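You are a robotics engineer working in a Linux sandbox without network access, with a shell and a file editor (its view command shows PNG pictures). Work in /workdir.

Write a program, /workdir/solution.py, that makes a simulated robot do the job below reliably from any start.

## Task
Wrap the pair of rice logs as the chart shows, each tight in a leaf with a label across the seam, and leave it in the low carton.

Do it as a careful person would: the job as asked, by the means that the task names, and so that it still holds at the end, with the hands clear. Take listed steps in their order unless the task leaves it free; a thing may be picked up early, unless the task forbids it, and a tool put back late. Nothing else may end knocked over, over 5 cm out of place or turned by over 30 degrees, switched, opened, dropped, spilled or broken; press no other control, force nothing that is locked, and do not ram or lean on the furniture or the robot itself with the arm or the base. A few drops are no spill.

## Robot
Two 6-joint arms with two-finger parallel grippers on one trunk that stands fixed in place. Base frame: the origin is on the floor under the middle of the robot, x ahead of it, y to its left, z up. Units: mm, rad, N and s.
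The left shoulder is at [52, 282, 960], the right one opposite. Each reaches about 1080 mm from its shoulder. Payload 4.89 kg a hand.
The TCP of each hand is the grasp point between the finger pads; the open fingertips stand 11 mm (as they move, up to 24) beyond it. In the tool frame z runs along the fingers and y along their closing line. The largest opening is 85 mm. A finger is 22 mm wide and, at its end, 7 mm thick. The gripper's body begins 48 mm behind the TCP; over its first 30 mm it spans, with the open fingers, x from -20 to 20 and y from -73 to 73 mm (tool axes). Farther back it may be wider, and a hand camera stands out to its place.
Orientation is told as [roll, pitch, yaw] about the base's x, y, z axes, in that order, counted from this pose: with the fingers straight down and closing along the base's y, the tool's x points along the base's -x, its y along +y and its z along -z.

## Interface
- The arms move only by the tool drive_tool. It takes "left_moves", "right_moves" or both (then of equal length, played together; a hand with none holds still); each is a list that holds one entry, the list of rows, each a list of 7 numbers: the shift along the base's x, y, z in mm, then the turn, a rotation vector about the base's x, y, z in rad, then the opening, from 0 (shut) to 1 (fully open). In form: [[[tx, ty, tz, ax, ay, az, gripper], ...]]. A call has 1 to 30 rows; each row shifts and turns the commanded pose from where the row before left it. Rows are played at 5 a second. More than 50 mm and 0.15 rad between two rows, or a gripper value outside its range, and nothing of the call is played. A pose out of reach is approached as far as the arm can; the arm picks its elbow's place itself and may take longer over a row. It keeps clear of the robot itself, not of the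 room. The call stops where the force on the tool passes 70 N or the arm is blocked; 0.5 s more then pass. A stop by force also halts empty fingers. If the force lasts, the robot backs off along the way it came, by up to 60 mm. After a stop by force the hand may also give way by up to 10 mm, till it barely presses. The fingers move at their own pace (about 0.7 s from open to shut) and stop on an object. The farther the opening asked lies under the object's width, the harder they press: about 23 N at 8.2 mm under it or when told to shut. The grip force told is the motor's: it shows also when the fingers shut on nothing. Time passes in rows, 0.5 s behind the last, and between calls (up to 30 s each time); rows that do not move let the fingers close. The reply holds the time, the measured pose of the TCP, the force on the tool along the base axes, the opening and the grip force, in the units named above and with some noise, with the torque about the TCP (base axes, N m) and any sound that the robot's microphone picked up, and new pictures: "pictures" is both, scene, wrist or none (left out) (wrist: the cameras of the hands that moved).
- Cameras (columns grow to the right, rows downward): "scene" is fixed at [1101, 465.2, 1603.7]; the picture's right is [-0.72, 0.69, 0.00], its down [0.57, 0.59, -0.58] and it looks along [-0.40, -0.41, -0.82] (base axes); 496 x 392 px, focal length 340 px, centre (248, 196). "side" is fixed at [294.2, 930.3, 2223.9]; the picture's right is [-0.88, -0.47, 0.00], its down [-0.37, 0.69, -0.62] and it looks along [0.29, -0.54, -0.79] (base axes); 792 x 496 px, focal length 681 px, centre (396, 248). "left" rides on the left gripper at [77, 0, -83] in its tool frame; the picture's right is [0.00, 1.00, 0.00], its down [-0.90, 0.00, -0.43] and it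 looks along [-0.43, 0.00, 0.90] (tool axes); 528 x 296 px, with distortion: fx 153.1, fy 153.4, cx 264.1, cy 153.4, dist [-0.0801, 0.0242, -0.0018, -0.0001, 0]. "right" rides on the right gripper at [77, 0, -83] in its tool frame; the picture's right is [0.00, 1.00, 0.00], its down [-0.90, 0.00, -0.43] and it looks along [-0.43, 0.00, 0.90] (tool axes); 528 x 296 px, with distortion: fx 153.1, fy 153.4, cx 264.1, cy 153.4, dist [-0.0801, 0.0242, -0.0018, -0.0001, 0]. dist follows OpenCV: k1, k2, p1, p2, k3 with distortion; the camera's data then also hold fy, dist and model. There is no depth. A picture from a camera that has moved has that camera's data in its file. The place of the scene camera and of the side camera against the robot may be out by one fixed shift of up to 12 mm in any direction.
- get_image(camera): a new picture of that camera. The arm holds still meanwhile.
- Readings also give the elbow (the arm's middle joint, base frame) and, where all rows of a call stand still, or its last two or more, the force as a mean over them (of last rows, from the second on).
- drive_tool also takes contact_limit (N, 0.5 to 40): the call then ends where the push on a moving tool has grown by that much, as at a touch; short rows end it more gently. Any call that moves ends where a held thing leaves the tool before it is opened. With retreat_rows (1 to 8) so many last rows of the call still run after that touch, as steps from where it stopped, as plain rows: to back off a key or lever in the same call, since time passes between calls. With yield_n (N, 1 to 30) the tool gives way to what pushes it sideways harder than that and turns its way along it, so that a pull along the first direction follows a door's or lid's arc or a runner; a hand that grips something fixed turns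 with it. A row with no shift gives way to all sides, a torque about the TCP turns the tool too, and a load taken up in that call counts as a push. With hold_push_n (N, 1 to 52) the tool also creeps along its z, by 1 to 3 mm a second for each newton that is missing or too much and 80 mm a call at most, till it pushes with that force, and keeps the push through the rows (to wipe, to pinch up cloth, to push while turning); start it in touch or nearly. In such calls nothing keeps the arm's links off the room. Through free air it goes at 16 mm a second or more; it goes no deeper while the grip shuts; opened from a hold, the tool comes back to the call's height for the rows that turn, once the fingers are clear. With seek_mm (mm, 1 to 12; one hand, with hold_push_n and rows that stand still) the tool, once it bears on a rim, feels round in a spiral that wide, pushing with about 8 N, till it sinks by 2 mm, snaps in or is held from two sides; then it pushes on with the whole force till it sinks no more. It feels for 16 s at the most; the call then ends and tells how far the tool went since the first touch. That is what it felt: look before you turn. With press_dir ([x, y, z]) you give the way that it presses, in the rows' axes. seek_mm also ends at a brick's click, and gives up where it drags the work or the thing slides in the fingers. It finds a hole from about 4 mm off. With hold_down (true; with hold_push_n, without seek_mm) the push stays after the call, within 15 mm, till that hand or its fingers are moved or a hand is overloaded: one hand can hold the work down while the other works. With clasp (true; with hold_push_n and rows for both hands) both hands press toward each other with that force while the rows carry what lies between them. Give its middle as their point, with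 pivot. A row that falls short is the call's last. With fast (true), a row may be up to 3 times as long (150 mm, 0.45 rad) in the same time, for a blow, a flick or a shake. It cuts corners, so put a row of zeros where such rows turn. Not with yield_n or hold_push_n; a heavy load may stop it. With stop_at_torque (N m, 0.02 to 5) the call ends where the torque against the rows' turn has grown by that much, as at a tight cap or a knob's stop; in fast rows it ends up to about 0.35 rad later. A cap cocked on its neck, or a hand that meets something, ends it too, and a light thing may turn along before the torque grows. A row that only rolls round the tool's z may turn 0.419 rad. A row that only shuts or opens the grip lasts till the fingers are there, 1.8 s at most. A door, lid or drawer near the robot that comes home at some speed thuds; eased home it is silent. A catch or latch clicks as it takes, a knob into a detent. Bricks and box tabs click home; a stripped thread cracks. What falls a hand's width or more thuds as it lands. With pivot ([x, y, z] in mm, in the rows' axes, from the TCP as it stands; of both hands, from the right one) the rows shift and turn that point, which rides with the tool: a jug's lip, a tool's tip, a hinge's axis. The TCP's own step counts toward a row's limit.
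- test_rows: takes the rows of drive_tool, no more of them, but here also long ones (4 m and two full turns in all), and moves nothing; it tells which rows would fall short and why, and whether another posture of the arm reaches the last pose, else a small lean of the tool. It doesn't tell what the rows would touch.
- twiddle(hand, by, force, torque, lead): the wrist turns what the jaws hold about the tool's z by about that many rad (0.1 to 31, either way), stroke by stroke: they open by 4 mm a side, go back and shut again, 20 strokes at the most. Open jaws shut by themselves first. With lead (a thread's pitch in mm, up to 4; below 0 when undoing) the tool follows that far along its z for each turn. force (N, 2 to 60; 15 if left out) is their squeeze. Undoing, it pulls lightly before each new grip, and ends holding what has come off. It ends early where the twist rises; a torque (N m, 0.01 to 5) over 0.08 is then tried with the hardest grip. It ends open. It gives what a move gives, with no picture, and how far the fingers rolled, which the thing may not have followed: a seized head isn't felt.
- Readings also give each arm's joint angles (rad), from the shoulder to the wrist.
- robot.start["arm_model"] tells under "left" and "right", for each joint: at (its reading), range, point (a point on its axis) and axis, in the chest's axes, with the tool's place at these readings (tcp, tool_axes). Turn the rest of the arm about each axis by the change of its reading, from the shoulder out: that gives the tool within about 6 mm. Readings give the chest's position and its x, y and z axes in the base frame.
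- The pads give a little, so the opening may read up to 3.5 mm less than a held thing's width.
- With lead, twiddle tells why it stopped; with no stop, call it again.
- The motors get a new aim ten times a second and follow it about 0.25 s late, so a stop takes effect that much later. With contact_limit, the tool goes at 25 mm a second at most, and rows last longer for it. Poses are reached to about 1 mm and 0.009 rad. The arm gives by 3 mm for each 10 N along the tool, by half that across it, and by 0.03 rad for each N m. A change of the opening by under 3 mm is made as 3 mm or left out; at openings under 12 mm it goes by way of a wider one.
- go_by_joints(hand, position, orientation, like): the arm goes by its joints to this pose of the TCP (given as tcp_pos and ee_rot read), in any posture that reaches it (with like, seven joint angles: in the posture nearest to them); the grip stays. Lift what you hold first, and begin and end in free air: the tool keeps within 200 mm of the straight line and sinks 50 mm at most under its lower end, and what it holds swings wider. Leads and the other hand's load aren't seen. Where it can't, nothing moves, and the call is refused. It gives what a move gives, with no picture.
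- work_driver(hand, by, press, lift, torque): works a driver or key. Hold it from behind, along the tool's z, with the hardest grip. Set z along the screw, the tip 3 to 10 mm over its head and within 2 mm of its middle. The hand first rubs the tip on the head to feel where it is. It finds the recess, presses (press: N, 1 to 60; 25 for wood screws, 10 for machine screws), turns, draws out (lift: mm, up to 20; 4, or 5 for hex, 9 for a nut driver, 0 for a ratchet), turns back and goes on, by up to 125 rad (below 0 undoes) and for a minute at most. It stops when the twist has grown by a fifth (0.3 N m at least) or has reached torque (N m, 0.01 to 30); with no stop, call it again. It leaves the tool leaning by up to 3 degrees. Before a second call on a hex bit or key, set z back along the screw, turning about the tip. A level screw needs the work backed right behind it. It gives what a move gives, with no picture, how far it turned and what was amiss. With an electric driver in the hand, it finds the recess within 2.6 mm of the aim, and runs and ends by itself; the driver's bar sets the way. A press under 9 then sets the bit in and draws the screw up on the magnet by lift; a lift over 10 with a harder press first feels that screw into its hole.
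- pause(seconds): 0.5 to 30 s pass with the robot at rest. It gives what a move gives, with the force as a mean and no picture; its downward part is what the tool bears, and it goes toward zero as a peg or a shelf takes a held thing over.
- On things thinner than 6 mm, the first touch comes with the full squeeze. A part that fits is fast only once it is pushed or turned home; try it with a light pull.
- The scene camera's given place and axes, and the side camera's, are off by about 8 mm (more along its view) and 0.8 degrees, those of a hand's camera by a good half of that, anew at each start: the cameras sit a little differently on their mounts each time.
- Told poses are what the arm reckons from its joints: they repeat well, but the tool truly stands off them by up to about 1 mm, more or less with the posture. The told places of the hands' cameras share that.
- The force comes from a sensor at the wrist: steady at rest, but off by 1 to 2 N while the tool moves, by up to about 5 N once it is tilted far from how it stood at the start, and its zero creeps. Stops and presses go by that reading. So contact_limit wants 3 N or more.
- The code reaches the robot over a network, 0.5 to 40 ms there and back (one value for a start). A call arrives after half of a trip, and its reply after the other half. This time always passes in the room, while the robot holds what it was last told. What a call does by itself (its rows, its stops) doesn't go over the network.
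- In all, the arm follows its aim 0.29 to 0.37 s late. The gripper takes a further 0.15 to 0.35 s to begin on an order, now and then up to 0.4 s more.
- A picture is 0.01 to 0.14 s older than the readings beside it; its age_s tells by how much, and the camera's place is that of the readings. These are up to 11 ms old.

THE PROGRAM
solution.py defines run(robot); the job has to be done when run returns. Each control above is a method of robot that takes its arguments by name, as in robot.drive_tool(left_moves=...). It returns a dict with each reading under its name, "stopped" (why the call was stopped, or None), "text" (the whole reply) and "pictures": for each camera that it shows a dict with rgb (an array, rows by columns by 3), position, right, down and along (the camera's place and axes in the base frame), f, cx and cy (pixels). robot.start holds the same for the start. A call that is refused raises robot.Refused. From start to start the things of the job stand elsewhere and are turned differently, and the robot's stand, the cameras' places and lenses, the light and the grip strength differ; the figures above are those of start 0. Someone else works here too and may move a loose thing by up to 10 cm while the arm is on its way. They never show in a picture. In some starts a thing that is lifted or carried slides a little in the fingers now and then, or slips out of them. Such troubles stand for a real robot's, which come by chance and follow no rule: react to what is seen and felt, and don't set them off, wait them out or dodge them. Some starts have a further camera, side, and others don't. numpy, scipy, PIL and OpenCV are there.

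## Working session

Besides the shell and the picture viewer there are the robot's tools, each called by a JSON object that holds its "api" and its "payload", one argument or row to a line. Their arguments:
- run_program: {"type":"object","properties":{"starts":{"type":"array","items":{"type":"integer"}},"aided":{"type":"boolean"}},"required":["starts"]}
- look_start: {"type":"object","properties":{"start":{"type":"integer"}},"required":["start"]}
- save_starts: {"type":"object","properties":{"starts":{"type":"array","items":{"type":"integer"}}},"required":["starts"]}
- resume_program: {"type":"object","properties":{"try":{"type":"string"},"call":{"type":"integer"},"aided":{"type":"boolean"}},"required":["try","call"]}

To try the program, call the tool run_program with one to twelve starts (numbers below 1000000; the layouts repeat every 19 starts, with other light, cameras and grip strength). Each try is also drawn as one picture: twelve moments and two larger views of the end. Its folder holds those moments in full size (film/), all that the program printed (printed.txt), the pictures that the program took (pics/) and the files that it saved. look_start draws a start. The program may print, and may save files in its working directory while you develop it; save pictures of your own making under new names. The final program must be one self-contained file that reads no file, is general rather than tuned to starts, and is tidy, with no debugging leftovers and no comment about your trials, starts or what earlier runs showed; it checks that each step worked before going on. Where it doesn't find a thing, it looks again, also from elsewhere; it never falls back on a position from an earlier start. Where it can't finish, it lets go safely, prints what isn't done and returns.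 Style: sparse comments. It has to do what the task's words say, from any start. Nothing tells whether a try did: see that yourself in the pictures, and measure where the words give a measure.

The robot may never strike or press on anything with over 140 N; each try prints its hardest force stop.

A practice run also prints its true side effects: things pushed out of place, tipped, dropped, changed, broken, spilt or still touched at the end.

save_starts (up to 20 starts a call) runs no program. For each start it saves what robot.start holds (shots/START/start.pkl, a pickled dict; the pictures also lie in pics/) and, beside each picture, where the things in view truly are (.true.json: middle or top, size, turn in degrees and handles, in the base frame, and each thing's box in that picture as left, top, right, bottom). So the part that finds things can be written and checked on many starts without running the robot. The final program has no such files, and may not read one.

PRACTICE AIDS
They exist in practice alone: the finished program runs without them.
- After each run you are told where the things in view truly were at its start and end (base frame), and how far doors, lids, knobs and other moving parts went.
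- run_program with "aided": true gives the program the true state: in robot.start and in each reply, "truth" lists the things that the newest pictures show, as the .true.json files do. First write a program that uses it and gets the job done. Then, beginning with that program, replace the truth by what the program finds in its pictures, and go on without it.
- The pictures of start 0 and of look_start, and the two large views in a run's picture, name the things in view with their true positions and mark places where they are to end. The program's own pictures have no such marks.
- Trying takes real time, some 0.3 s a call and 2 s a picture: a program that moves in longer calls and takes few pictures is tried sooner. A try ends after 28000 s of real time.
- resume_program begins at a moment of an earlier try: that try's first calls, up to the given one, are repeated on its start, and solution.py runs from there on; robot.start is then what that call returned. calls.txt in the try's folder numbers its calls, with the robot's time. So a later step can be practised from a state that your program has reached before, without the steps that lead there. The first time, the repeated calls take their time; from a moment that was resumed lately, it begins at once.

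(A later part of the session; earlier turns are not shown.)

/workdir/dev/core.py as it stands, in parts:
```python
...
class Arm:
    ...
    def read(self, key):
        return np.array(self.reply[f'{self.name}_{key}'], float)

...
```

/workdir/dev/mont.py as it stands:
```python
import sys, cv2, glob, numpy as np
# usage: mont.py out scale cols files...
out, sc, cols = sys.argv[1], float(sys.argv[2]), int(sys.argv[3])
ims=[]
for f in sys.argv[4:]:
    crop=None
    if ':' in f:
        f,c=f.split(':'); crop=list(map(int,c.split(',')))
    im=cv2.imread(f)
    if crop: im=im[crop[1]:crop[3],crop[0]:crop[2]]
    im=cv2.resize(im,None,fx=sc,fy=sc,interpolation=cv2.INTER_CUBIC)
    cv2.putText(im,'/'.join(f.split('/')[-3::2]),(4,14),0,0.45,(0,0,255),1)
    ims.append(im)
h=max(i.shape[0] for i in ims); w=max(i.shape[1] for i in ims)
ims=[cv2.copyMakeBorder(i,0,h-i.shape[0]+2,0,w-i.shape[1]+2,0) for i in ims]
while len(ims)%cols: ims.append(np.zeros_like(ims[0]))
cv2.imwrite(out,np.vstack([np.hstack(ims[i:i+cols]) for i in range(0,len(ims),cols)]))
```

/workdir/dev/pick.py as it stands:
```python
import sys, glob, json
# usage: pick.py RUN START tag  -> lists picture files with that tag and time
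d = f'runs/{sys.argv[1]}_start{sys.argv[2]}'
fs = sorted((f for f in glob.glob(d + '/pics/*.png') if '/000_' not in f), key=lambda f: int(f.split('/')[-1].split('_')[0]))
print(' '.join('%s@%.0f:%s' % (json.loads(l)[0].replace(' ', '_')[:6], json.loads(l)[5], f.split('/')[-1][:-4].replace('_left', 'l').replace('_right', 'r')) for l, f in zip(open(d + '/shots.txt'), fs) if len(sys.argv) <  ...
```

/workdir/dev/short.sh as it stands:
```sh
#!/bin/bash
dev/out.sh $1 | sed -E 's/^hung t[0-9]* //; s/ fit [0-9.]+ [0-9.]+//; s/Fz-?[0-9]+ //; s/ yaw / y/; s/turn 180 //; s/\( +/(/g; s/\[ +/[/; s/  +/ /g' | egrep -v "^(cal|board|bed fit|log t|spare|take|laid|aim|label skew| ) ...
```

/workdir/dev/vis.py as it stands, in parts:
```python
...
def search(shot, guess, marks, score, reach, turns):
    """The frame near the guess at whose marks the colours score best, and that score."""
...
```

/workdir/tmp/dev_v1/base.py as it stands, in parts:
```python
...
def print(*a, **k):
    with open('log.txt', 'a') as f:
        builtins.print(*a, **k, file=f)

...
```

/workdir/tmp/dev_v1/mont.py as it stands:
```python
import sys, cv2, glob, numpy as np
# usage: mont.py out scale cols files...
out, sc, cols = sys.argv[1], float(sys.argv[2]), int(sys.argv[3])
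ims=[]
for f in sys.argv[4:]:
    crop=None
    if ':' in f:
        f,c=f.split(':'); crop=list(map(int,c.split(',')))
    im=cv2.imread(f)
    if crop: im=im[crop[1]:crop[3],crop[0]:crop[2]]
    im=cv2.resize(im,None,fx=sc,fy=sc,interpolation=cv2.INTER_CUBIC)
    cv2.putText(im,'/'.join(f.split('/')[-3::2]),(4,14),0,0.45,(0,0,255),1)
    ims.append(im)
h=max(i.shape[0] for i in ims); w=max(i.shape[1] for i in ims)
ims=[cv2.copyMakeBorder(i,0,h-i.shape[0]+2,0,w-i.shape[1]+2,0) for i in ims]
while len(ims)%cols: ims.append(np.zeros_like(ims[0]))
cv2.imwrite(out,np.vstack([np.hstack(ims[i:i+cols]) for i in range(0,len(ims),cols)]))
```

{"api": "resume_program", "payload": {
  "try": "034_start314",
  "call": 261,
  "aided": true
}}

```text
start 314: the program ran to its end; ended at 461 s after 31 calls; force stops 0; side effects: wr rice broken; wr label is still touched; picture: runs/035_start314/film.png
truly, at the start (base frame, mm): low carton top [764.0, -139.0, 744.0], turned -90.0 degrees; long banana leaf middle [836.0, 236.0, 765.0], its own corners [[913.0, 282.0, 765.0], [749.0, 261.0, 765.0], [758.0, 191.0, 765.0], [922.0, 212.0, 765.0]], 100% lying open; long banana leaf middle [851.0, 117.0, 765.0], its own corners [[928.0, 162.0, 765.0], [765.0, 142.0, 765.0], [774.0, 72.0, 765.0], [937.0, 93.0, 765.0]], 100% lying open; sticky rice log middle [773.0, 450.0, 760.0], turned 9.0 degrees; sticky rice log middle [843.0, 460.0, 760.0], turned 9.0 degrees; sticky label middle [919.0, -151.0, 834.0], its own corners [[902.0, -167.0, 858.0], [929.0, -173.0, 858.0], [936.0, -136.0, 809.0], [909.0, -131.0, 809.0]], 69% lying open; sticky label middle [972.0, -162.0, 834.0], its own corners [[955.0, -178.0, 858.0], [982.0, -183.0, 858.0], [989.0, -146.0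, 809.0], [962.0, -141.0, 809.0]], 71% lying open; low carton middle [764.0, -139.0, 760.0], turned -90.0 degrees; small blue tray middle [808.0, 455.0, 745.0], turned -81.0 degrees; wrapping board middle [871.0, 180.0, 752.0], turned -83.0 degrees
truly, at the end (base frame, mm): low carton top [764.0, -139.0, 744.0], turned -90.0 degrees; long banana leaf middle [763.0, -169.0, 764.0], its own corners [[801.0, -161.0, 784.0], [796.0, -180.0, 750.0], [726.0, -180.0, 750.0], [731.0, -159.0, 781.0]], 27% lying open; long banana leaf middle [847.0, 221.0, 782.0], its own corners [[877.0, 191.0, 790.0], [882.0, 221.0, 767.0], [815.0, 241.0, 766.0], [810.0, 211.0, 792.0]], 29% lying open; sticky rice log middle [763.0, -165.0, 761.0], turned -90.0 degrees; sticky rice log middle [847.0, 226.0, 784.0], turned -107.0 degrees; sticky label middle [763.0, -165.0, 772.0], its own corners [[779.0, -147.0, 761.0], [751.0, -147.0, 759.0], [748.0, -185.0, 763.0], [776.0, -185.0, 761.0]], 71% lying open; sticky label middle [842.0, 201.0, 796.0], its own corners [[853.0, 182.0, 820.0], [826.0, 187.0, 822.0], [831.0, 218.0, 769.0], [858.0, 210.0, 769.0]], 58% lying open; wrapping board middle [871.0, 180.0, 752.0], turned -83.0 degrees; low carton middle [764.0, -139.0, 760.0], turned -90.0 degrees; label holder middle [958.0, -89.0, 791.0], turned -11.0 degrees; small blue tray middle [808.0, 456.0, 745.0], turned -81.0 degrees; wrapping chart middle [1142.0, 319.0, 873.0], turned -81.0 degrees
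```

```bash
cd /workdir; cut -c1-220 runs/035_start314/log.txt; ls runs/035_start314/pics
```

```text
a t443 Fz4 w36.4 g24 | in(-22/-26 h18 b-2) out(11/10 h0 b1) top 37 log(-5 -2 h18) box 38 label(44/44 h12 b-2)(-16/-15 h0 b-1)
    right [57.8 -0.  21.7] 1.3 [-2.2 -0.2  0.6]
raised t443 Fz4 w36.4 g24 | in(-22/-26 h18 b-2) out(11/10 h0 b1) top 37 log(-5 -2 h18) box 38 label(44/44 h16 b-2)(-16/-15 h0 b-1)
    right [56.8 -0.1 25.2] 1.3 [-1.3  1.8 -0.8]
open t443 Fz4 w36.4 g24 | in(-22/-26 h18 b-2) out(11/10 h0 b1) top 37 log(-5 -2 h18) box 38 label(41/41 h22 b-2)(-16/-15 h0 b-1)
    right [57.7 -0.1 25.6] 14.0 [-1.6 -0.1  1.8]
pull0 t443 Fz4 w36.4 g24 | in(-22/-26 h18 b-2) out(11/10 h1 b1) top 37 log(-5 -2 h18) box 38 label(42/41 h21 b-2)(-16/-15 h0 b-1)
    right [59.4 -0.  25.6] 14.4 [-2.4  1.6 -0.7]
pull1 t443 Fz4 w36.4 g24 | in(-22/-26 h18 b-2) out(11/10 h0 b1) top 37 log(-5 -2 h18) box 38 label(41/41 h20 b-3)(-16/-15 h0 b-1)
    right [61.7 -0.  27.1] 14.4 [-2.2  0.3  0.5]
pull2 t443 Fz4 w36.4 g24 | in(-22/-26 h18 b-2) out(11/10 h0 b1) top 37 log(-5 -2 h18) box 38 label(42/41 h20 b-2)(-16/-15 h0 b-1)
    right [63.6  0.3 27.8] 14.4 [-1.7  0.5 -0.6]
pull3 t443 Fz4 w36.4 g24 | in(-22/-26 h18 b-2) out(11/10 h0 b1) top 37 log(-5 -2 h18) box 38 label(33/31 h30 b-2)(-16/-15 h0 b-1)
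    right [65.9 -0.3 29. ] 14.4 [-2.3 -0.3  1.2]
pull4 t443 Fz4 w36.4 g24 | in(-22/-26 h18 b-2) out(11/10 h0 b1) top 37 log(-5 -2 h18) box 38 label(33/30 h30 b-2)(-16/-15 h0 b-1)
    right [68.  -0.1 29.1] 14.4 [-2.8 -0.5  0.7]
pull5 t443 Fz4 w36.4 g24 | in(-22/-26 h18 b-2) out(11/10 h0 b1) top 37 log(-5 -2 h18) box 38 label(33/30 h30 b-2)(-16/-15 h0 b-1)
    right [70.2 -0.8 30.1] 14.4 [-2.8 -0.9  1. ]
pull6 t443 Fz4 w36.4 g24 | in(-22/-26 h18 b-2) out(11/10 h0 b1) top 37 log(-5 -2 h18) box 38 label(33/30 h30 b-2)(-16/-15 h0 b-1)
    right [72.3 -0.2 31.4] 14.4 [-2.6 -0.4  0.9]
pull7 t443 Fz4 w36.4 g24 | in(-22/-26 h18 b-2) out(11/10 h0 b1) top 37 log(-5 -2 h18) box 38 label(33/30 h30 b-2)(-16/-15 h0 b-1)
    right [74.3 -0.8 32.2] 14.4 [-3.1 -0.5  0.8]
pull8 t443 Fz4 w36.4 g24 | in(-22/-26 h18 b-2) out(11/10 h0 b1) top 37 log(-5 -2 h18) box 38 label(33/30 h30 b-2)(-16/-15 h0 b-1)
    right [76.  -0.8 32.4] 14.4 [-2.8 -0.4  0.9]
pull9 t443 Fz4 w36.4 g24 | in(-22/-26 h18 b-2) out(11/10 h0 b1) top 37 log(-5 -2 h18) box 38 label(33/30 h30 b-2)(-16/-15 h0 b-1)
    right [78.4 -0.3 33.5] 14.4 [-3.  -0.4  0.6]
away t443 Fz4 w36.4 g24 | in(-22/-26 h18 b-2) out(10/10 h0 b1) top 37 log(-5 -2 h18) box 38 label(33/31 h30 b-2)(-16/-15 h0 b-1)
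    right [177.8  -0.5 113.7] 14.4 [-2.6 -0.2  0.4]
left open t460 Fz0 w44.4 g0 | in(-24/-27 h14 b-3) out(10/9 h0 b1) top 36 log(-8 -3 h17) box 33 label(31/30 h30 b-1)(-16/-15 h0 b-1)
    right [177.8  -0.5 113.7] 14.4 [-2.6 -0.2  0.4]
left back t461 Fz0 w44.4 g0 | in(-22/-30 h2 b-0) out(8/0 h26 b-0) top 37 log(-21 -1 h19) box 44 label(21/21 h56 b-1)(-10/-7 h4 b-1)
    right [177.8  -0.5 113.7] 14.4 [-2.6 -0.2  0.4]
305_left.json
305_left.png
307_left.json
307_left.png
309_left.json
309_left.png
311_left.json
311_left.png
313_left.json
313_left.png
315_left.json
315_left.png
317_left.json
317_left.png
319_left.json
319_left.png
321_left.json
321_left.png
323_left.json
323_left.png
325_left.json
325_left.png
327_left.json
327_left.png
329_left.json
329_left.png
331_left.json
331_left.png
333_left.json
333_left.png
335_left.json
335_left.png
```

```bash
cd /workdir; for d in runs/03[24]_start*; do grep -A1 '^landed' $d/log.txt $d/printed.txt 2>/dev/null | grep -v '^--' | sed -E 's/.*(start[0-9]+).*txt.(landed|roll)[^|]*\|/\1 \2/' | cut -c1-170; done | head -80
```

```text
start304 landed in(-28/-29 h12 b-1) out(13/15 h0 b4) top 36 log(-10 0 h18) box 36 label(44/43 h10 b1)(-16/-18 h0 b-1)
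start304 roll in(-26/-27 h14 b-1) out(12/15 h0 b5) top 36 log(-7 0 h17) box 33 label(45/45 h0 b1)(-16/-18 h0 b0)
start304 landed in(-27/-26 h12 b-2) out(15/16 h0 b4) top 36 log(-7 -3 h18) box 34 label(44/45 h11 b0)(-15/-15 h0 b-1)
start304 roll in(-24/-24 h14 b-2) out(15/16 h0 b4) top 36 log(-5 -3 h18) box 33 label(47/48 h1 b1)(-15/-15 h0 b-1)
start305 landed in(-26/-28 h10 b-1) out(17/16 h0 b4) top 37 log(-9 -0 h18) box 36 label(45/45 h12 b-1)(-15/-15 h0 b-0)
start305 roll in(-24/-27 h12 b-1) out(17/15 h0 b3) top 36 log(-7 -1 h18) box 34 label(47/47 h1 b-1)(-15/-15 h0 b-0)
start306 landed in(-23/-24 h12 b-4) out(17/20 h2 b3) top 36 log(-5 -2 h18) box 35 label(46/45 h12 b-2)(-15/-14 h0 b-1)
start306 roll in(-23/-24 h14 b-4) out(15/18 h0 b3) top 36 log(-4 -1 h17) box 33 label(46/45 h1 b-2)(-17/-16 h0 b-1)
start306 landed in(-17/-17 h6 b-3) out(27/28 h4 b-0) top 37 log(-3 -1 h18) box 36 label(45/45 h14 b-3)(-15/-15 h0 b-3)
start306 roll in(-19/-18 h8 b-3) out(25/26 h1 b0) top 36 log(-3 -0 h18) box 33 label(45/45 h4 b-3)(-17/-17 h0 b-2)
start307 landed in(-28/-28 h12 b-3) out(15/15 h0 b2) top 36 log(-9 -2 h18) box 36 label(44/44 h12 b-2)(-15/-17 h0 b-3)
start307 roll in(-27/-26 h14 b-3) out(14/15 h0 b2) top 36 log(-8 -1 h17) box 33 label(46/46 h1 b-2)(-16/-17 h0 b-3)
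start307 landed in(-31/-32 h12 b-5) out(10/11 h1 b1) top 36 log(-13 -1 h18) box 36 label(42/43 h12 b-3)(-15/-16 h0 b-4)
start307 roll in(-28/-30 h14 b-5) out(10/11 h0 b1) top 36 log(-9 -1 h17) box 33 label(47/46 h0 b-3)(-15/-15 h0 b-3)
start308 landed in(-31/-33 h12 b-4) out(9/11 h1 b4) top 37 log(-13 0 h18) box 37 label(42/42 h12 b-3)(-16/-15 h0 b-3)
start308 roll in(-29/-32 h12 b-4) out(9/11 h0 b4) top 36 log(-11 0 h17) box 33 label(46/46 h2 b-2)(-16/-16 h0 b-3)
start308 landed in(-29/-31 h20 b-2) out(6/6 h0 b0) top 36 log(-13 0 h18) box 47 label(43/43 h12 b-3)(-15/-15 h0 b-3)
start308 roll in(-28/-30 h20 b-2) out(6/6 h0 b0) top 36 log(-11 1 h18) box 47 label(47/47 h0 b-3)(-15/-15 h0 b-3)
start309 landed in(-29/-30 h12 b-3) out(10/12 h0 b3) top 36 log(-12 -0 h18) box 36 label(44/43 h12 b-2)(-15/-16 h0 b-3)
start309 roll in(-28/-30 h14 b-3) out(10/12 h0 b3) top 36 log(-8 -1 h17) box 33 label(47/46 h0 b-2)(-15/-16 h0 b-3)
start309 landed in(-29/-30 h14 b-4) out(11/13 h2 b2) top 36 log(-11 -2 h18) box 34 label(44/45 h12 b-2)(-15/-15 h0 b-2)
start309 roll in(-26/-27 h16 b-4) out(11/13 h2 b2) top 36 log(-9 -2 h18) box 34 label(47/47 h1 b-2)(-15/-15 h0 b-2)
start310 landed in(-28/-30 h13 b-4) out(12/13 h2 b2) top 36 log(-10 -1 h18) box 36 label(42/42 h11 b-2)(-18/-18 h0 b-2)
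start310 roll in(-27/-28 h14 b-4) out(11/12 h0 b2) top 36 log(-9 -2 h18) box 33 label(43/44 h0 b-2)(-19/-19 h0 b-2)
start310 landed in(-28/-28 h16 b-5) out(11/12 h0 b-2) top 37 log(-9 -3 h18) box 37 label(44/45 h12 b-3)(-14/-15 h0 b-4)
start310 roll in(-24/-25 h18 b-5) out(11/12 h0 b-2) top 36 log(-5 -3 h18) box 34 label(48/48 h1 b-3)(-14/-14 h0 b-4)
start311 landed in(-28/-29 h10 b-4) out(11/14 h1 b4) top 38 log(-12 0 h18) box 36 label(42/43 h11 b-1)(-18/-18 h0 b-4)
start311 roll in(-29/-28 h12 b-4) out(11/14 h0 b5) top 36 log(-11 -1 h18) box 33 label(43/44 h0 b-0)(-18/-19 h0 b-4)
start311 landed in(-30/-30 h11 b-4) out(12/11 h0 b-2) top 37 log(-13 -2 h18) box 37 label(44/44 h11 b-3)(-14/-14 h0 b-4)
start311 roll in(-29/-29 h12 b-4) out(11/11 h0 b-2) top 36 log(-10 -2 h17) box 33 label(48/47 h1 b-3)(-15/-15 h0 b-3)
start312 landed in(-26/-27 h16 b-5) out(12/12 h0 b0) top 38 log(-7 -2 h18) box 39 label(46/46 h12 b-3)(-13/-13 h0 b-3)
start312 roll in(-22/-25 h18 b-5) out(12/12 h0 b0) top 36 log(-5 -1 h18) box 33 label(48/49 h2 b-3)(-13/-13 h0 b-3)
start312 landed in(-25/-23 h8 b-3) out(-1/3 h0 b2) top 36 log(-9 -1 h18) box 36 label(44/44 h13 b-1)(-14/-16 h0 b-3)
start312 roll in(-25/-23 h8 b-3) out(-1/2 h0 b2) top 36 log(-8 -2 h18) box 36 label(46/47 h2 b-1)(-14/-16 h0 b-3)
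start313 landed in(-27/-27 h6 b-2) out(17/19 h2 b1) top 37 log(-12 -1 h18) box 36 label(43/43 h11 b-1)(-18/-18 h0 b-2)
start313 roll in(-27/-27 h6 b-2) out(16/19 h0 b1) top 36 log(-9 -1 h17) box 33 label(44/44 h0 b-0)(-18/-18 h0 b-2)
start313 landed in(-26/-27 h10 b-1) out(-14/-24 h0 b5) top 39 log(-12 0 h20) box 36 label(44/43 h11 b-1)(-17/-17 h0 b-0)
start313 roll in(-24/-25 h10 b-1) out(-14/-24 h1 b4) top 37 log(-9 0 h18) box 35 label(45/44 h10 b-1)(-16/-17 h0 b-1)
start211 landed in(-27/-26 h10 b-3) out(11/13 h0 b4) top 37 log(-9 0 h18) box 37 label(46/46 h13 b-1)(-13/-14 h0 b-2)
start211 roll in(-26/-26 h12 b-3) out(12/14 h0 b4) top 36 log(-6 0 h18) box 34 label(48/49 h2 b-1)(-13/-13 h0 b-2)
start211 landed in(-23/-26 h12 b-5) out(17/19 h0 b3) top 37 log(-6 -1 h18) box 36 label(46/45 h14 b-3)(-14/-13 h0 b-4)
start211 roll in(-23/-24 h12 b-5) out(16/19 h0 b3) top 36 log(-5 -0 h18) box 33 label(48/49 h0 b-3)(-14/-13 h0 b-4)
start314 landed in(-26/-27 h7 b-3) out(18/20 h0 b1) top 36 log(-12 -2 h18) box 36 label(42/42 h11 b-1)(-17/-18 h0 b-3)
start314 roll in(-25/-26 h8 b-4) out(18/20 h0 b1) top 36 log(-10 -3 h18) box 33 label(44/45 h0 b-0)(-17/-18 h0 b-3)
start314 landed in(-26/-30 h12 b-2) out(11/10 h0 b1) top 37 log(-10 -2 h18) box 36 label(45/45 h12 b-2)(-16/-15 h0 b-1)
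runs/034_start314/log.txt-Trying again: the leaf has come open
start315 landed in(-28/-30 h11 b1) out(10/12 h1 b6) top 37 log(-11 5 h18) box 37 label(44/44 h11 b1)(-14/-14 h0 b0)
start315 roll in(-27/-29 h12 b1) out(10/12 h0 b7) top 36 log(-9 4 h18) box 33 label(47/48 h0 b2)(-14/-15 h0 b0)
start315 landed in(-29/-31 h12 b-2) out(11/11 h1 b1) top 38 log(-12 -2 h19) box 37 label(43/43 h11 b-3)(-14/-15 h0 b-2)
start315 roll in(-25/-28 h14 b-2) out(13/12 h0 b0) top 36 log(-7 -2 h17) box 33 label(49/48 h1 b-3)(-14/-14 h0 b-2)
start317 landed in(-27/-28 h12 b-2) out(14/16 h2 b6) top 37 log(-9 -2 h18) box 35 label(45/44 h12 b-1)(-15/-16 h0 b-2)
start317 roll in(-25/-26 h12 b-3) out(14/17 h0 b5) top 36 log(-7 -3 h18) box 33 label(47/47 h0 b-1)(-15/-16 h0 b-3)
start317 landed in(-29/-27 h12 b-2) out(8/10 h0 b5) top 38 log(-10 1 h18) box 36 label(43/43 h11 b1)(-16/-17 h0 b-0)
start317 roll in(-26/-25 h14 b-2) out(7/10 h0 b5) top 36 log(-6 0 h18) box 33 label(44/45 h0 b3)(-16/-17 h0 b-1)
start318 landed in(-28/-27 h12 b-3) out(7/10 h0 b5) top 38 log(-9 1 h18) box 36 label(43/43 h11 b-1)(-16/-17 h0 b-2)
start318 roll in(-26/-27 h13 b-4) out(7/10 h0 b5) top 36 log(-6 0 h18) box 33 label(44/45 h0 b1)(-17/-18 h0 b-3)
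start318 landed in(-27/-24 h11 b-2) out(8/15 h2 b8) top 38 log(-8 2 h18) box 37 label(44/44 h12 b-1)(-17/-16 h0 b1)
start318 roll in(-29/-27 h10 b-2) out(7/13 h0 b9) top 36 log(-7 3 h18) box 33 label(44/43 h0 b-1)(-19/-18 h0 b1)
start319 landed in(-32/-31 h16 b0) out(5/7 h0 b4) top 37 log(-13 1 h18) box 35 label(42/42 h9 b3)(-18/-19 h0 b2)
start319 roll in(-29/-28 h18 b1) out(5/7 h0 b4) top 36 log(-9 1 h18) box 34 label(43/43 h1 b3)(-18/-19 h0 b2)
start319 landed in(-28/-28 h16 b-4) out(9/11 h0 b1) top 37 log(-10 -2 h18) box 36 label(43/44 h12 b-0)(-15/-16 h0 b-1)
start319 roll in(-25/-26 h18 b-4) out(9/11 h0 b1) top 36 log(-7 -2 h18) box 33 label(46/47 h0 b-0)(-15/-16 h0 b-2)
start320 landed in(-28/-31 h14 b-3) out(9/12 h0 b4) top 37 log(-11 0 h18) box 34 label(44/44 h11 b-1)(-16/-16 h0 b-2)
start320 roll in(-27/-31 h14 b-4) out(10/11 h0 b4) top 36 log(-9 -1 h17) box 33 label(46/47 h0 b-1)(-16/-15 h0 b-2)
start320 landed in(-26/-27 h14 b-2) out(14/14 h0 b3) top 36 log(-8 -0 h18) box 34 label(43/43 h11 b-1)(-17/-17 h0 b-1)
start320 roll in(-26/-27 h14 b-3) out(13/13 h0 b3) top 36 log(-7 -1 h18) box 33 label(44/45 h0 b-1)(-18/-18 h0 b-1)
start321 landed in(-25/-25 h10 b-0) out(14/15 h1 b4) top 38 log(-8 2 h18) box 36 label(43/44 h11 b2)(-17/-17 h0 b1)
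start321 roll in(-27/-27 h10 b0) out(12/13 h0 b5) top 36 log(-7 2 h18) box 33 label(43/43 h3 b3)(-19/-19 h0 b2)
start321 landed in(-28/-30 h13 b3) out(12/13 h0 b10) top 37 log(-11 6 h18) box 36 label(42/42 h11 b4)(-18/-19 h0 b3)
start321 roll in(-26/-28 h15 b4) out(11/12 h0 b10) top 36 log(-8 6 h17) box 33 label(43/43 h0 b5)(-19/-20 h0 b4)
start322 landed in(-28/-29 h12 b-3) out(8/10 h0 b2) top 37 log(-10 -1 h18) box 36 label(44/43 h11 b-1)(-16/-16 h0 b-2)
start322 roll in(-27/-27 h14 b-2) out(9/10 h0 b2) top 37 log(-7 -2 h18) box 33 label(46/46 h0 b-0)(-16/-16 h0 b-2)
start322 landed in(-21/-22 h7 b1) out(19/18 h2 b4) top 37 log(-8 2 h18) box 37 label(43/43 h11 b1)(-17/-18 h2 b1)
start322 roll in(-21/-22 h8 b-1) out(17/17 h2 b3) top 36 log(-6 2 h18) box 34 label(42/42 h6 b1)(-18/-19 h3 b1)
```

```bash
cd /workdir; d=runs/035_start314/pics; python3 dev/mont.py tmp/m.png 2.6 3 $d/305_left.png:130,100,330,250 $d/309_left.png:130,100,330,250 $d/315_left.png:130,100,330,250 $d/317_left.png:130,100,330,250 $d/331_left.png:130,100,330,250 $d/335_left.png:130,100,330,250
```

```text
(no output)
```

View /workdir/tmp/m.png

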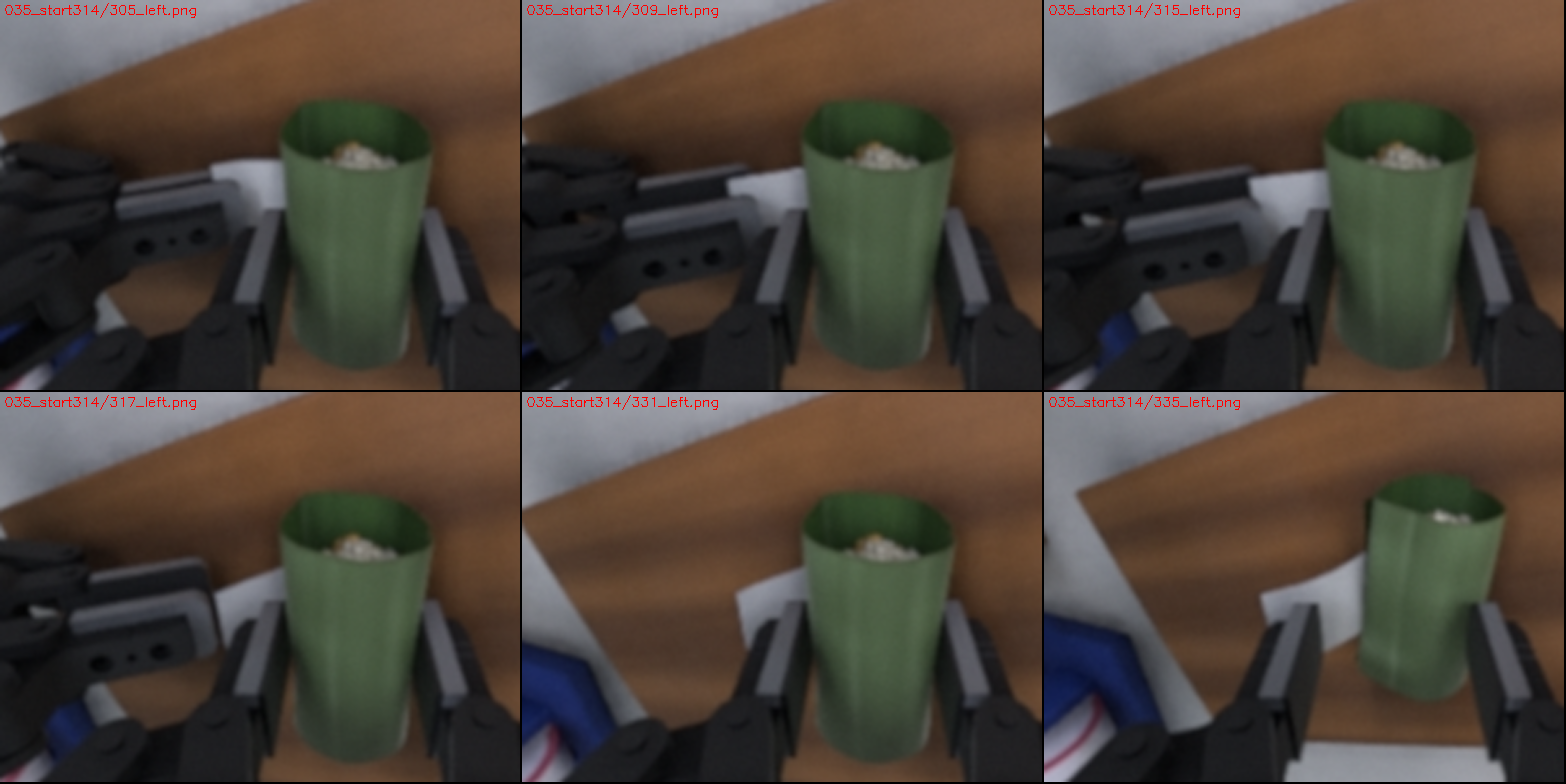

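```bash
cd /workdir; awk '/^lane/{n++} n==2' runs/034_start318/log.txt | sed -n '1,40p' | grep -v "^hung\|^laid" | sed -E 's/ fit [0-9.]+ [0-9.]+//' | cut -c1-190; python3 dev/pick.py 034 318 420 540
```

```text
lane [-12.  28.] -112 left
fold t311 Fz-1 w34.8 g9 | in(30/30 h1 b0) out(55/54 h0 b-0) top 35 log(0 -0 h17) box 33
drawn t332 Fz5 w35.1 g13 | in(-27/-25 h0 b-3) out(10/16 h0 b8) top 38 log(-20 1 h18) box 45
roll [-16.8  -0.4] yaw 0.8 tail 32 turn 180 | in(-27/-25 h2 b-3) out(10/16 h0 b8) top 38 log(-16 1 h18) box 47
take t344 Fz1 w35.9 g15
roll [-46.6  -0.1] yaw -0.4 tail 18 turn 180 | in(-68/-66 h10 b-3) out(-33/-26 h0 b8) top 36 log(-45 2 h17) box 33
label skew 0 t363 Fz-1 w1.5 g31
roll [-46.8  -0.6] yaw -0.5 tail 19 turn 180 | in(-68/-66 h10 b-3) out(-33/-26 h0 b8) top 36 log(-45 2 h17) box 33 label(45/45 h12 b-0)(-14/-15 h0 b-1)
take t382 Fz3 w35.9 g16
landed t388 Fz2 w35.9 g15 | in(-27/-24 h11 b-2) out(8/15 h2 b8) top 38 log(-8 2 h18) box 37 label(44/44 h12 b-1)(-17/-16 h0 b1)
roll [-4.2  0.5] yaw 3.2 tail 16 turn 180 | in(-29/-27 h10 b-2) out(7/13 h0 b9) top 36 log(-7 3 h18) box 33 label(44/43 h0 b-1)(-19/-18 h0 b1)
take t418 Fz-0 w31.2 g6
roll [4.4 3.2] yaw 16.9 tail 17 turn 180 | in(-24/-8 h10 b-4) out(7/29 h0 b15) top 36 log(1 6 h18) box 33 label(50/56 h0 b13)(-5/-10 h0 b0)
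take t432 Fz-0 w30.4 g2
roll [10.2  6.2] yaw 25.0 tail 17 turn 180 | in(-21/4 h10 b-4) out(8/38 h0 b19) top 37 log(8 8 h18) box 33 label(53/63 h0 b22)(4/-5 h0 b2)
take t444 Fz0 w35.1 g6
A stroke failed: stopped in row 7 (left hand): the held thing left the tool; the commanded pose is now the measured one
roll [13.5  8.4] yaw 37.2 tail 17 turn 180 | in(-22/17 h9 b-5) out(1/45 h0 b24) top 36 log(10 9 h18) box 33 label(50/64 h0 b35)(11/-3 h0 b2)
take t456 Fz0 w35.1 g10
A stroke failed: stopped in row 12 (left hand): the held thing left the tool; the commanded pose is now the measured one
roll [15.1 11.4] yaw 34.6 tail 19 turn 180 | in(-21/18 h8 b-1) out(5/47 h0 b28) top 36 log(11 15 h17) box 33 label(53/66 h0 b37)(13/-2 h0 b6)
take t469 Fz-0 w34.4 g4
A stroke failed: stopped in row 7 (left hand): the held thing left the tool; the commanded pose is now the measured one
roll [16.8 13.1] yaw 38.3 tail 19 turn 180 | in(-22/23 h8 b-1) out(0/48 h0 b30) top 37 log(11 15 h17) box 33 label(49/65 h0 b43)(15/-1 h0 b6)
take t484 Fz-1 w29.3 g4
A stroke failed: stopped in row 12 (left hand): the held thing left the tool; the commanded pose is now the measured one
roll [17.4 14.5] yaw 38.2 tail 22 turn 180 | in(-19/27 h8 b2) out(3/51 h0 b33) top 36 log(13 19 h17) box 33 label(50/68 h0 b47)(18/2 h0 b10)
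take t497 Fz-1 w33.6 g3
Trying again: the roll is not in sight
trouble | in(-20/29 h8 b2) out(2/52 h0 b34) top 36 log(13 20 h17) box 33 label(50/67 h0 b49)(19/2 h0 b10)
roll [17.6 15.9] yaw 42.2 tail 21 turn 180 | in(-20/29 h8 b2) out(2/52 h0 b34) top 36 log(13 20 h17) box 33 label(50/67 h0 b49)(19/2 h0 b10)
carry left 0
take t525 Fz-0 w35.1 g9
roll [2.3 1. ] yaw 0.3 tail 19 turn 180 | in(-17/-18 h8 b-0) out(20/22 h0 b7) top 36 log(1 8 h17) box 33 label(56/53 h0 b-4)(-9/-6 h0 b2)
A stroke failed: the left hand missed its grip
roll [5.4 1.7] yaw -0.3 tail 21 turn 180 | in(-18/-10 h9 b-1) out(18/27 h0 b10) top 38 log(2 12 h17) box 33 label(57/56 h0 b1)(-5/-5 h0 b1)
roll@425:279l roll@438:288l roll@450:297l roll@463:305l roll@475:314l roll@491:323l roll@505:332l roll@507:334l roll@510:336l dbg@510:337l roll@516:343l roll@519:345l roll@536:357l
```

```bash
cd /workdir; cat > dev/wind.py <<'E'
import sys, re, glob
for run in sys.argv[1:]:
  for d in sorted(glob.glob(f'runs/{run}_start*')):
    L = open(d + '/printed.txt').read().split('\n') + sum((open(f).read().split('\n') for f in glob.glob(d + '/log.txt')), [])
    on = False; out = []
    for l in L:
        l = re.sub(r'\s+', ' ', l).replace('[ ', '[')
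        if l.startswith('landed'): on = True; out = [d[5:].replace('_start', ':')]
        elif on and l.startswith('roll'):
            m = re.search(r'roll \[(\S+) (\S+) ?\] yaw (\S+) .*turn (-?\d+).*log\((\S+) (\S+) .*label\((\S+)/(\S+) h(\S+) b(\S+)\)', l)
            if m and len(out) < 9: out.append('[db%+.0f lb%+.0f y%.0f e%+.0f h%s]' % (float(m[6]) - float(m[2]), float(m[10]) - float(m[2]), float(m[3]), float(m[7]) - float(m[5]), m[9]))
        elif on and l.startswith('take') and len(out) < 9:
            m = re.search(r'w(\S+) g(\S+)', l); out.append('%.0f/%s' % (float(m[1]), m[2]))
        elif on and re.match('carry|Try', l): on = False; print(*out)
E
python3 dev/wind.py 032 034
```

```text
032:304 [db+0 lb+1 y-1 e+52 h0] 36/9 [db+1 lb+3 y0 e+36 h0] 36/8 [db+0 lb+2 y-0 e+20 h0] 37/14 [db+1 lb+3 y1 e+4 h0] 37/14
032:304 [db-2 lb+2 y-1 e+52 h1] 36/8 [db-2 lb+2 y0 e+38 h1] 36/12 [db-3 lb+1 y-1 e+20 h0] 36/11 [db-2 lb+2 y-1 e+5 h0] 37/12
032:305 [db-2 lb-2 y-3 e+54 h1] 36/11 [db-1 lb-0 y-3 e+39 h1] 36/11 [db-1 lb-0 y-4 e+23 h0] 36/8 [db-1 lb-0 y-4 e+9 h0] 37/16
032:306 [db+2 lb+1 y1 e+50 h1] 36/10 [db+2 lb+2 y-1 e+33 h1] 36/9 [db+2 lb+1 y-1 e+17 h0] 36/7 [db+0 lb+1 y-2 e+4 h0] 36/12
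032:306 [db+2 lb-1 y-0 e+48 h4] 35/8 [db+3 lb+1 y1 e+33 h18] 35/7 [db-0 lb-1 y1 e+25 h1] 36/10 [db+1 lb-0 y0 e+10 h0] 37/14
032:307 [db+2 lb+1 y-1 e+54 h1] 36/8 [db+2 lb+2 y1 e+39 h2] 36/12 [db+3 lb+1 y-1 e+22 h0] 36/9 [db+3 lb+1 y-1 e+6 h0] 37/14
032:307 [db+4 lb+2 y-0 e+56 h0] 35/8 [db+5 lb+0 y-1 e+42 h0] 35/5 [db+5 lb+1 y1 e+24 h1] 36/8 [db+4 lb-1 y-2 e+10 h1] 36/13
032:308 [db+3 lb+1 y-2 e+57 h2] 35/8 [db+3 lb+0 y-3 e+41 h2] 35/10 [db+3 lb+1 y-2 e+24 h0] 36/13 [db+1 lb-0 y-5 e+8 h0] 36/10
032:308 [db+3 lb-1 y-2 e+58 h0] 35/9 [db+4 lb-0 y-3 e+44 h0] 36/14 [db+4 lb+0 y-2 e+27 h0] 36/10 [db+2 lb-0 y-2 e+8 h0] 37/20
032:309 [db+1 lb+0 y-1 e+55 h0] 36/5 [db+1 lb+0 y-1 e+42 h0] 37/8 [db+1 lb-1 y-1 e+25 h0] 36/6 [db+1 lb-1 y-2 e+11 h1] 37/8
032:309 [db+1 lb+1 y-2 e+56 h1] 36/5 [db+2 lb+0 y0 e+39 h1] 37/7 [db+0 lb+0 y-1 e+23 h1] 36/6 [db+0 lb-1 y-1 e+7 h0] 37/8
032:310 [db+1 lb+1 y-1 e+52 h0] 36/6 [db+2 lb+1 y0 e+34 h10] 36/7 [db+2 lb+1 y-1 e+20 h0] 36/8 [db+1 lb-0 y-2 e+5 h0] 37/10
032:310 [db+2 lb+2 y-1 e+53 h1] 36/6 [db+3 lb+1 y-2 e+38 h4] 36/7 [db+4 lb+1 y-2 e+23 h0] 35/4 [db+4 lb+1 y-4 e+7 h0] 38/12
032:311 [db+2 lb+3 y-0 e+54 h0] 36/10 [db+3 lb+3 y0 e+39 h8] 35/11 [db+3 lb+2 y-1 e+23 h0] 36/11 [db+3 lb+2 y-3 e+10 h0] 36/16
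032:311 [db+2 lb+1 y-1 e+58 h1] 35/8 [db+3 lb+2 y0 e+42 h4] 36/10 [db+2 lb-0 y1 e+27 h1] 36/8 [db+1 lb-1 y-2 e+12 h0] 36/13
032:312 [db+2 lb+0 y-3 e+53 h2] 36/7 [db+1 lb+1 y-2 e+37 h9] 36/8 [db-1 lb+0 y-1 e+21 h2] 36/6 [db+0 lb+0 y-1 e+6 h0] 37/11
032:312 [db-1 lb-0 y1 e+54 h2] 36/8 [db-1 lb-0 y-0 e+29 h2] 36/8 [db+0 lb+0 y1 e+18 h0] 38/12 [db-1 lb-1 y1 e+1 h0] 37/11
032:313 [db+2 lb+3 y0 e+53 h0] 36/8 [db+2 lb+2 y-1 e+38 h0] 36/12 [db+2 lb-0 y-1 e+19 h0] 35/8 [db+2 lb+0 y-0 e+6 h0] 38/17
032:313 [db+1 lb-0 y-2 e+54 h10] 36/10 [db+0 lb+1 y-1 e+35 h0] 36/12 [db+0 lb+1 y2 e+19 h0] 35/8 [db+2 lb+3 y-1 e+2 h0] 37/15
034:211 [db+1 lb-0 y0 e+54 h2] 35/9 [db-0 lb+1 y-0 e+39 h12] 36/12 [db-1 lb-1 y-1 e+24 h2] 36/15 [db-0 lb-0 y-2 e+10 h0] 36/11
034:211 [db+3 lb+0 y-2 e+53 h0] 36/12 [db+3 lb+3 y1 e+38 h1] 35/5 [db+3 lb+1 y-1 e+22 h0] 35/9 [db+2 lb+1 y-4 e+7 h0] 36/20
034:314 [db-1 lb+2 y-1 e+54 h0] 35/14 [db-1 lb+2 y0 e+39 h2] 36/20 [db-1 lb+1 y-1 e+18 h0] 35/10 [db-1 lb+1 y-1 e+6 h0] 36/15
034:314
034:315 [db+3 lb+1 y-1 e+56 h0] 36/8 [db+3 lb+3 y-1 e+40 h3] 36/7 [db+3 lb+1 y-0 e+25 h0] 35/9 [db+3 lb+1 y-4 e+9 h0] 35/9
034:315 [db+1 lb-0 y-2 e+56 h1] 36/10 [db+1 lb+0 y-0 e+39 h2] 36/11 [db+0 lb+2 y2 e+25 h1] 36/12 [db+0 lb+2 y-1 e+10 h0] 36/12
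034:317 [db-2 lb-0 y-2 e+54 h0] 36/14 [db-2 lb+6 y8 e+39 h2] 36/10 [db-3 lb-1 y-2 e+25 h0] 36/9 [db-3 lb-1 y-3 e+9 h0] 35/7
034:317 [db+0 lb+3 y1 e+50 h0] 35/11 [db+1 lb-0 y1 e+29 h0] 35/9 [db+1 lb+1 y0 e+16 h1] 35/11 [db+1 lb+2 y8 e+9 h0] 35/4
034:318 [db+2 lb+3 y-0 e+50 h0] 35/11 [db+3 lb+1 y3 e+35 h0] 36/11 [db+1 lb-1 y-3 e+21 h0] 35/11 [db+0 lb-1 y-2 e+8 h0] 35/11
034:318 [db+2 lb-2 y3 e+51 h0] 31/6 [db+3 lb+10 y17 e+49 h0] 30/2 [db+2 lb+16 y25 e+45 h0] 35/6 [db+1 lb+27 y37 e+40 h0] 35/10
034:319 [db+0 lb+2 y2 e+52 h1] 36/7 [db+1 lb+2 y2 e+33 h1] 35/5 [db-0 lb+2 y2 e+17 h1] 36/8 [db+2 lb+2 y-6 e+3 h0] 36/6
034:319 [db+1 lb+3 y2 e+53 h0] 36/7 [db+0 lb+2 y2 e+33 h0] 35/6 [db+0 lb+3 y2 e+18 h0] 36/9 [db+2 lb+1 y2 e+5 h0] 37/10
034:320 [db+2 lb+2 y-3 e+55 h0] 36/6 [db+3 lb+2 y-1 e+38 h4] 36/7 [db+3 lb+1 y-2 e+23 h2] 36/7 [db+3 lb+1 y-0 e+6 h0] 36/8
034:320 [db+0 lb+0 y-2 e+51 h0] 36/7 [db+2 lb+0 y0 e+37 h0] 36/8 [db+0 lb+0 y1 e+21 h0] 36/6 [db+1 lb-1 y-2 e+5 h0] 36/7
034:321 [db-1 lb+0 y-0 e+50 h3] 36/8 [db-2 lb+4 y6 e+33 h22] 35/7 [db-1 lb+1 y4 e+30 h9] 36/10 [db-2 lb-1 y0 e+18 h0] 36/10
034:321 [db+0 lb-1 y0 e+51 h0] 36/11 [db-1 lb-0 y0 e+32 h4] 36/8 [db-0 lb+1 y-1 e+16 h1] 37/11 [db-2 lb-1 y0 e-2 h0] 37/12
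034:322 [db+1 lb+3 y-0 e+53 h0] 36/11 [db+1 lb+1 y2 e+34 h0] 36/10 [db+1 lb-0 y-1 e+20 h0] 36/13 [db+0 lb+1 y-3 e+5 h0] 36/14
034:322 [db-1 lb-2 y-2 e+48 h6] 36/9 [db+1 lb+4 y6 e+32 h11] 36/12 [db-1 lb-2 y-0 e+18 h0] 36/9 [db+1 lb+1 y-2 e+5 h0] 36/11
```

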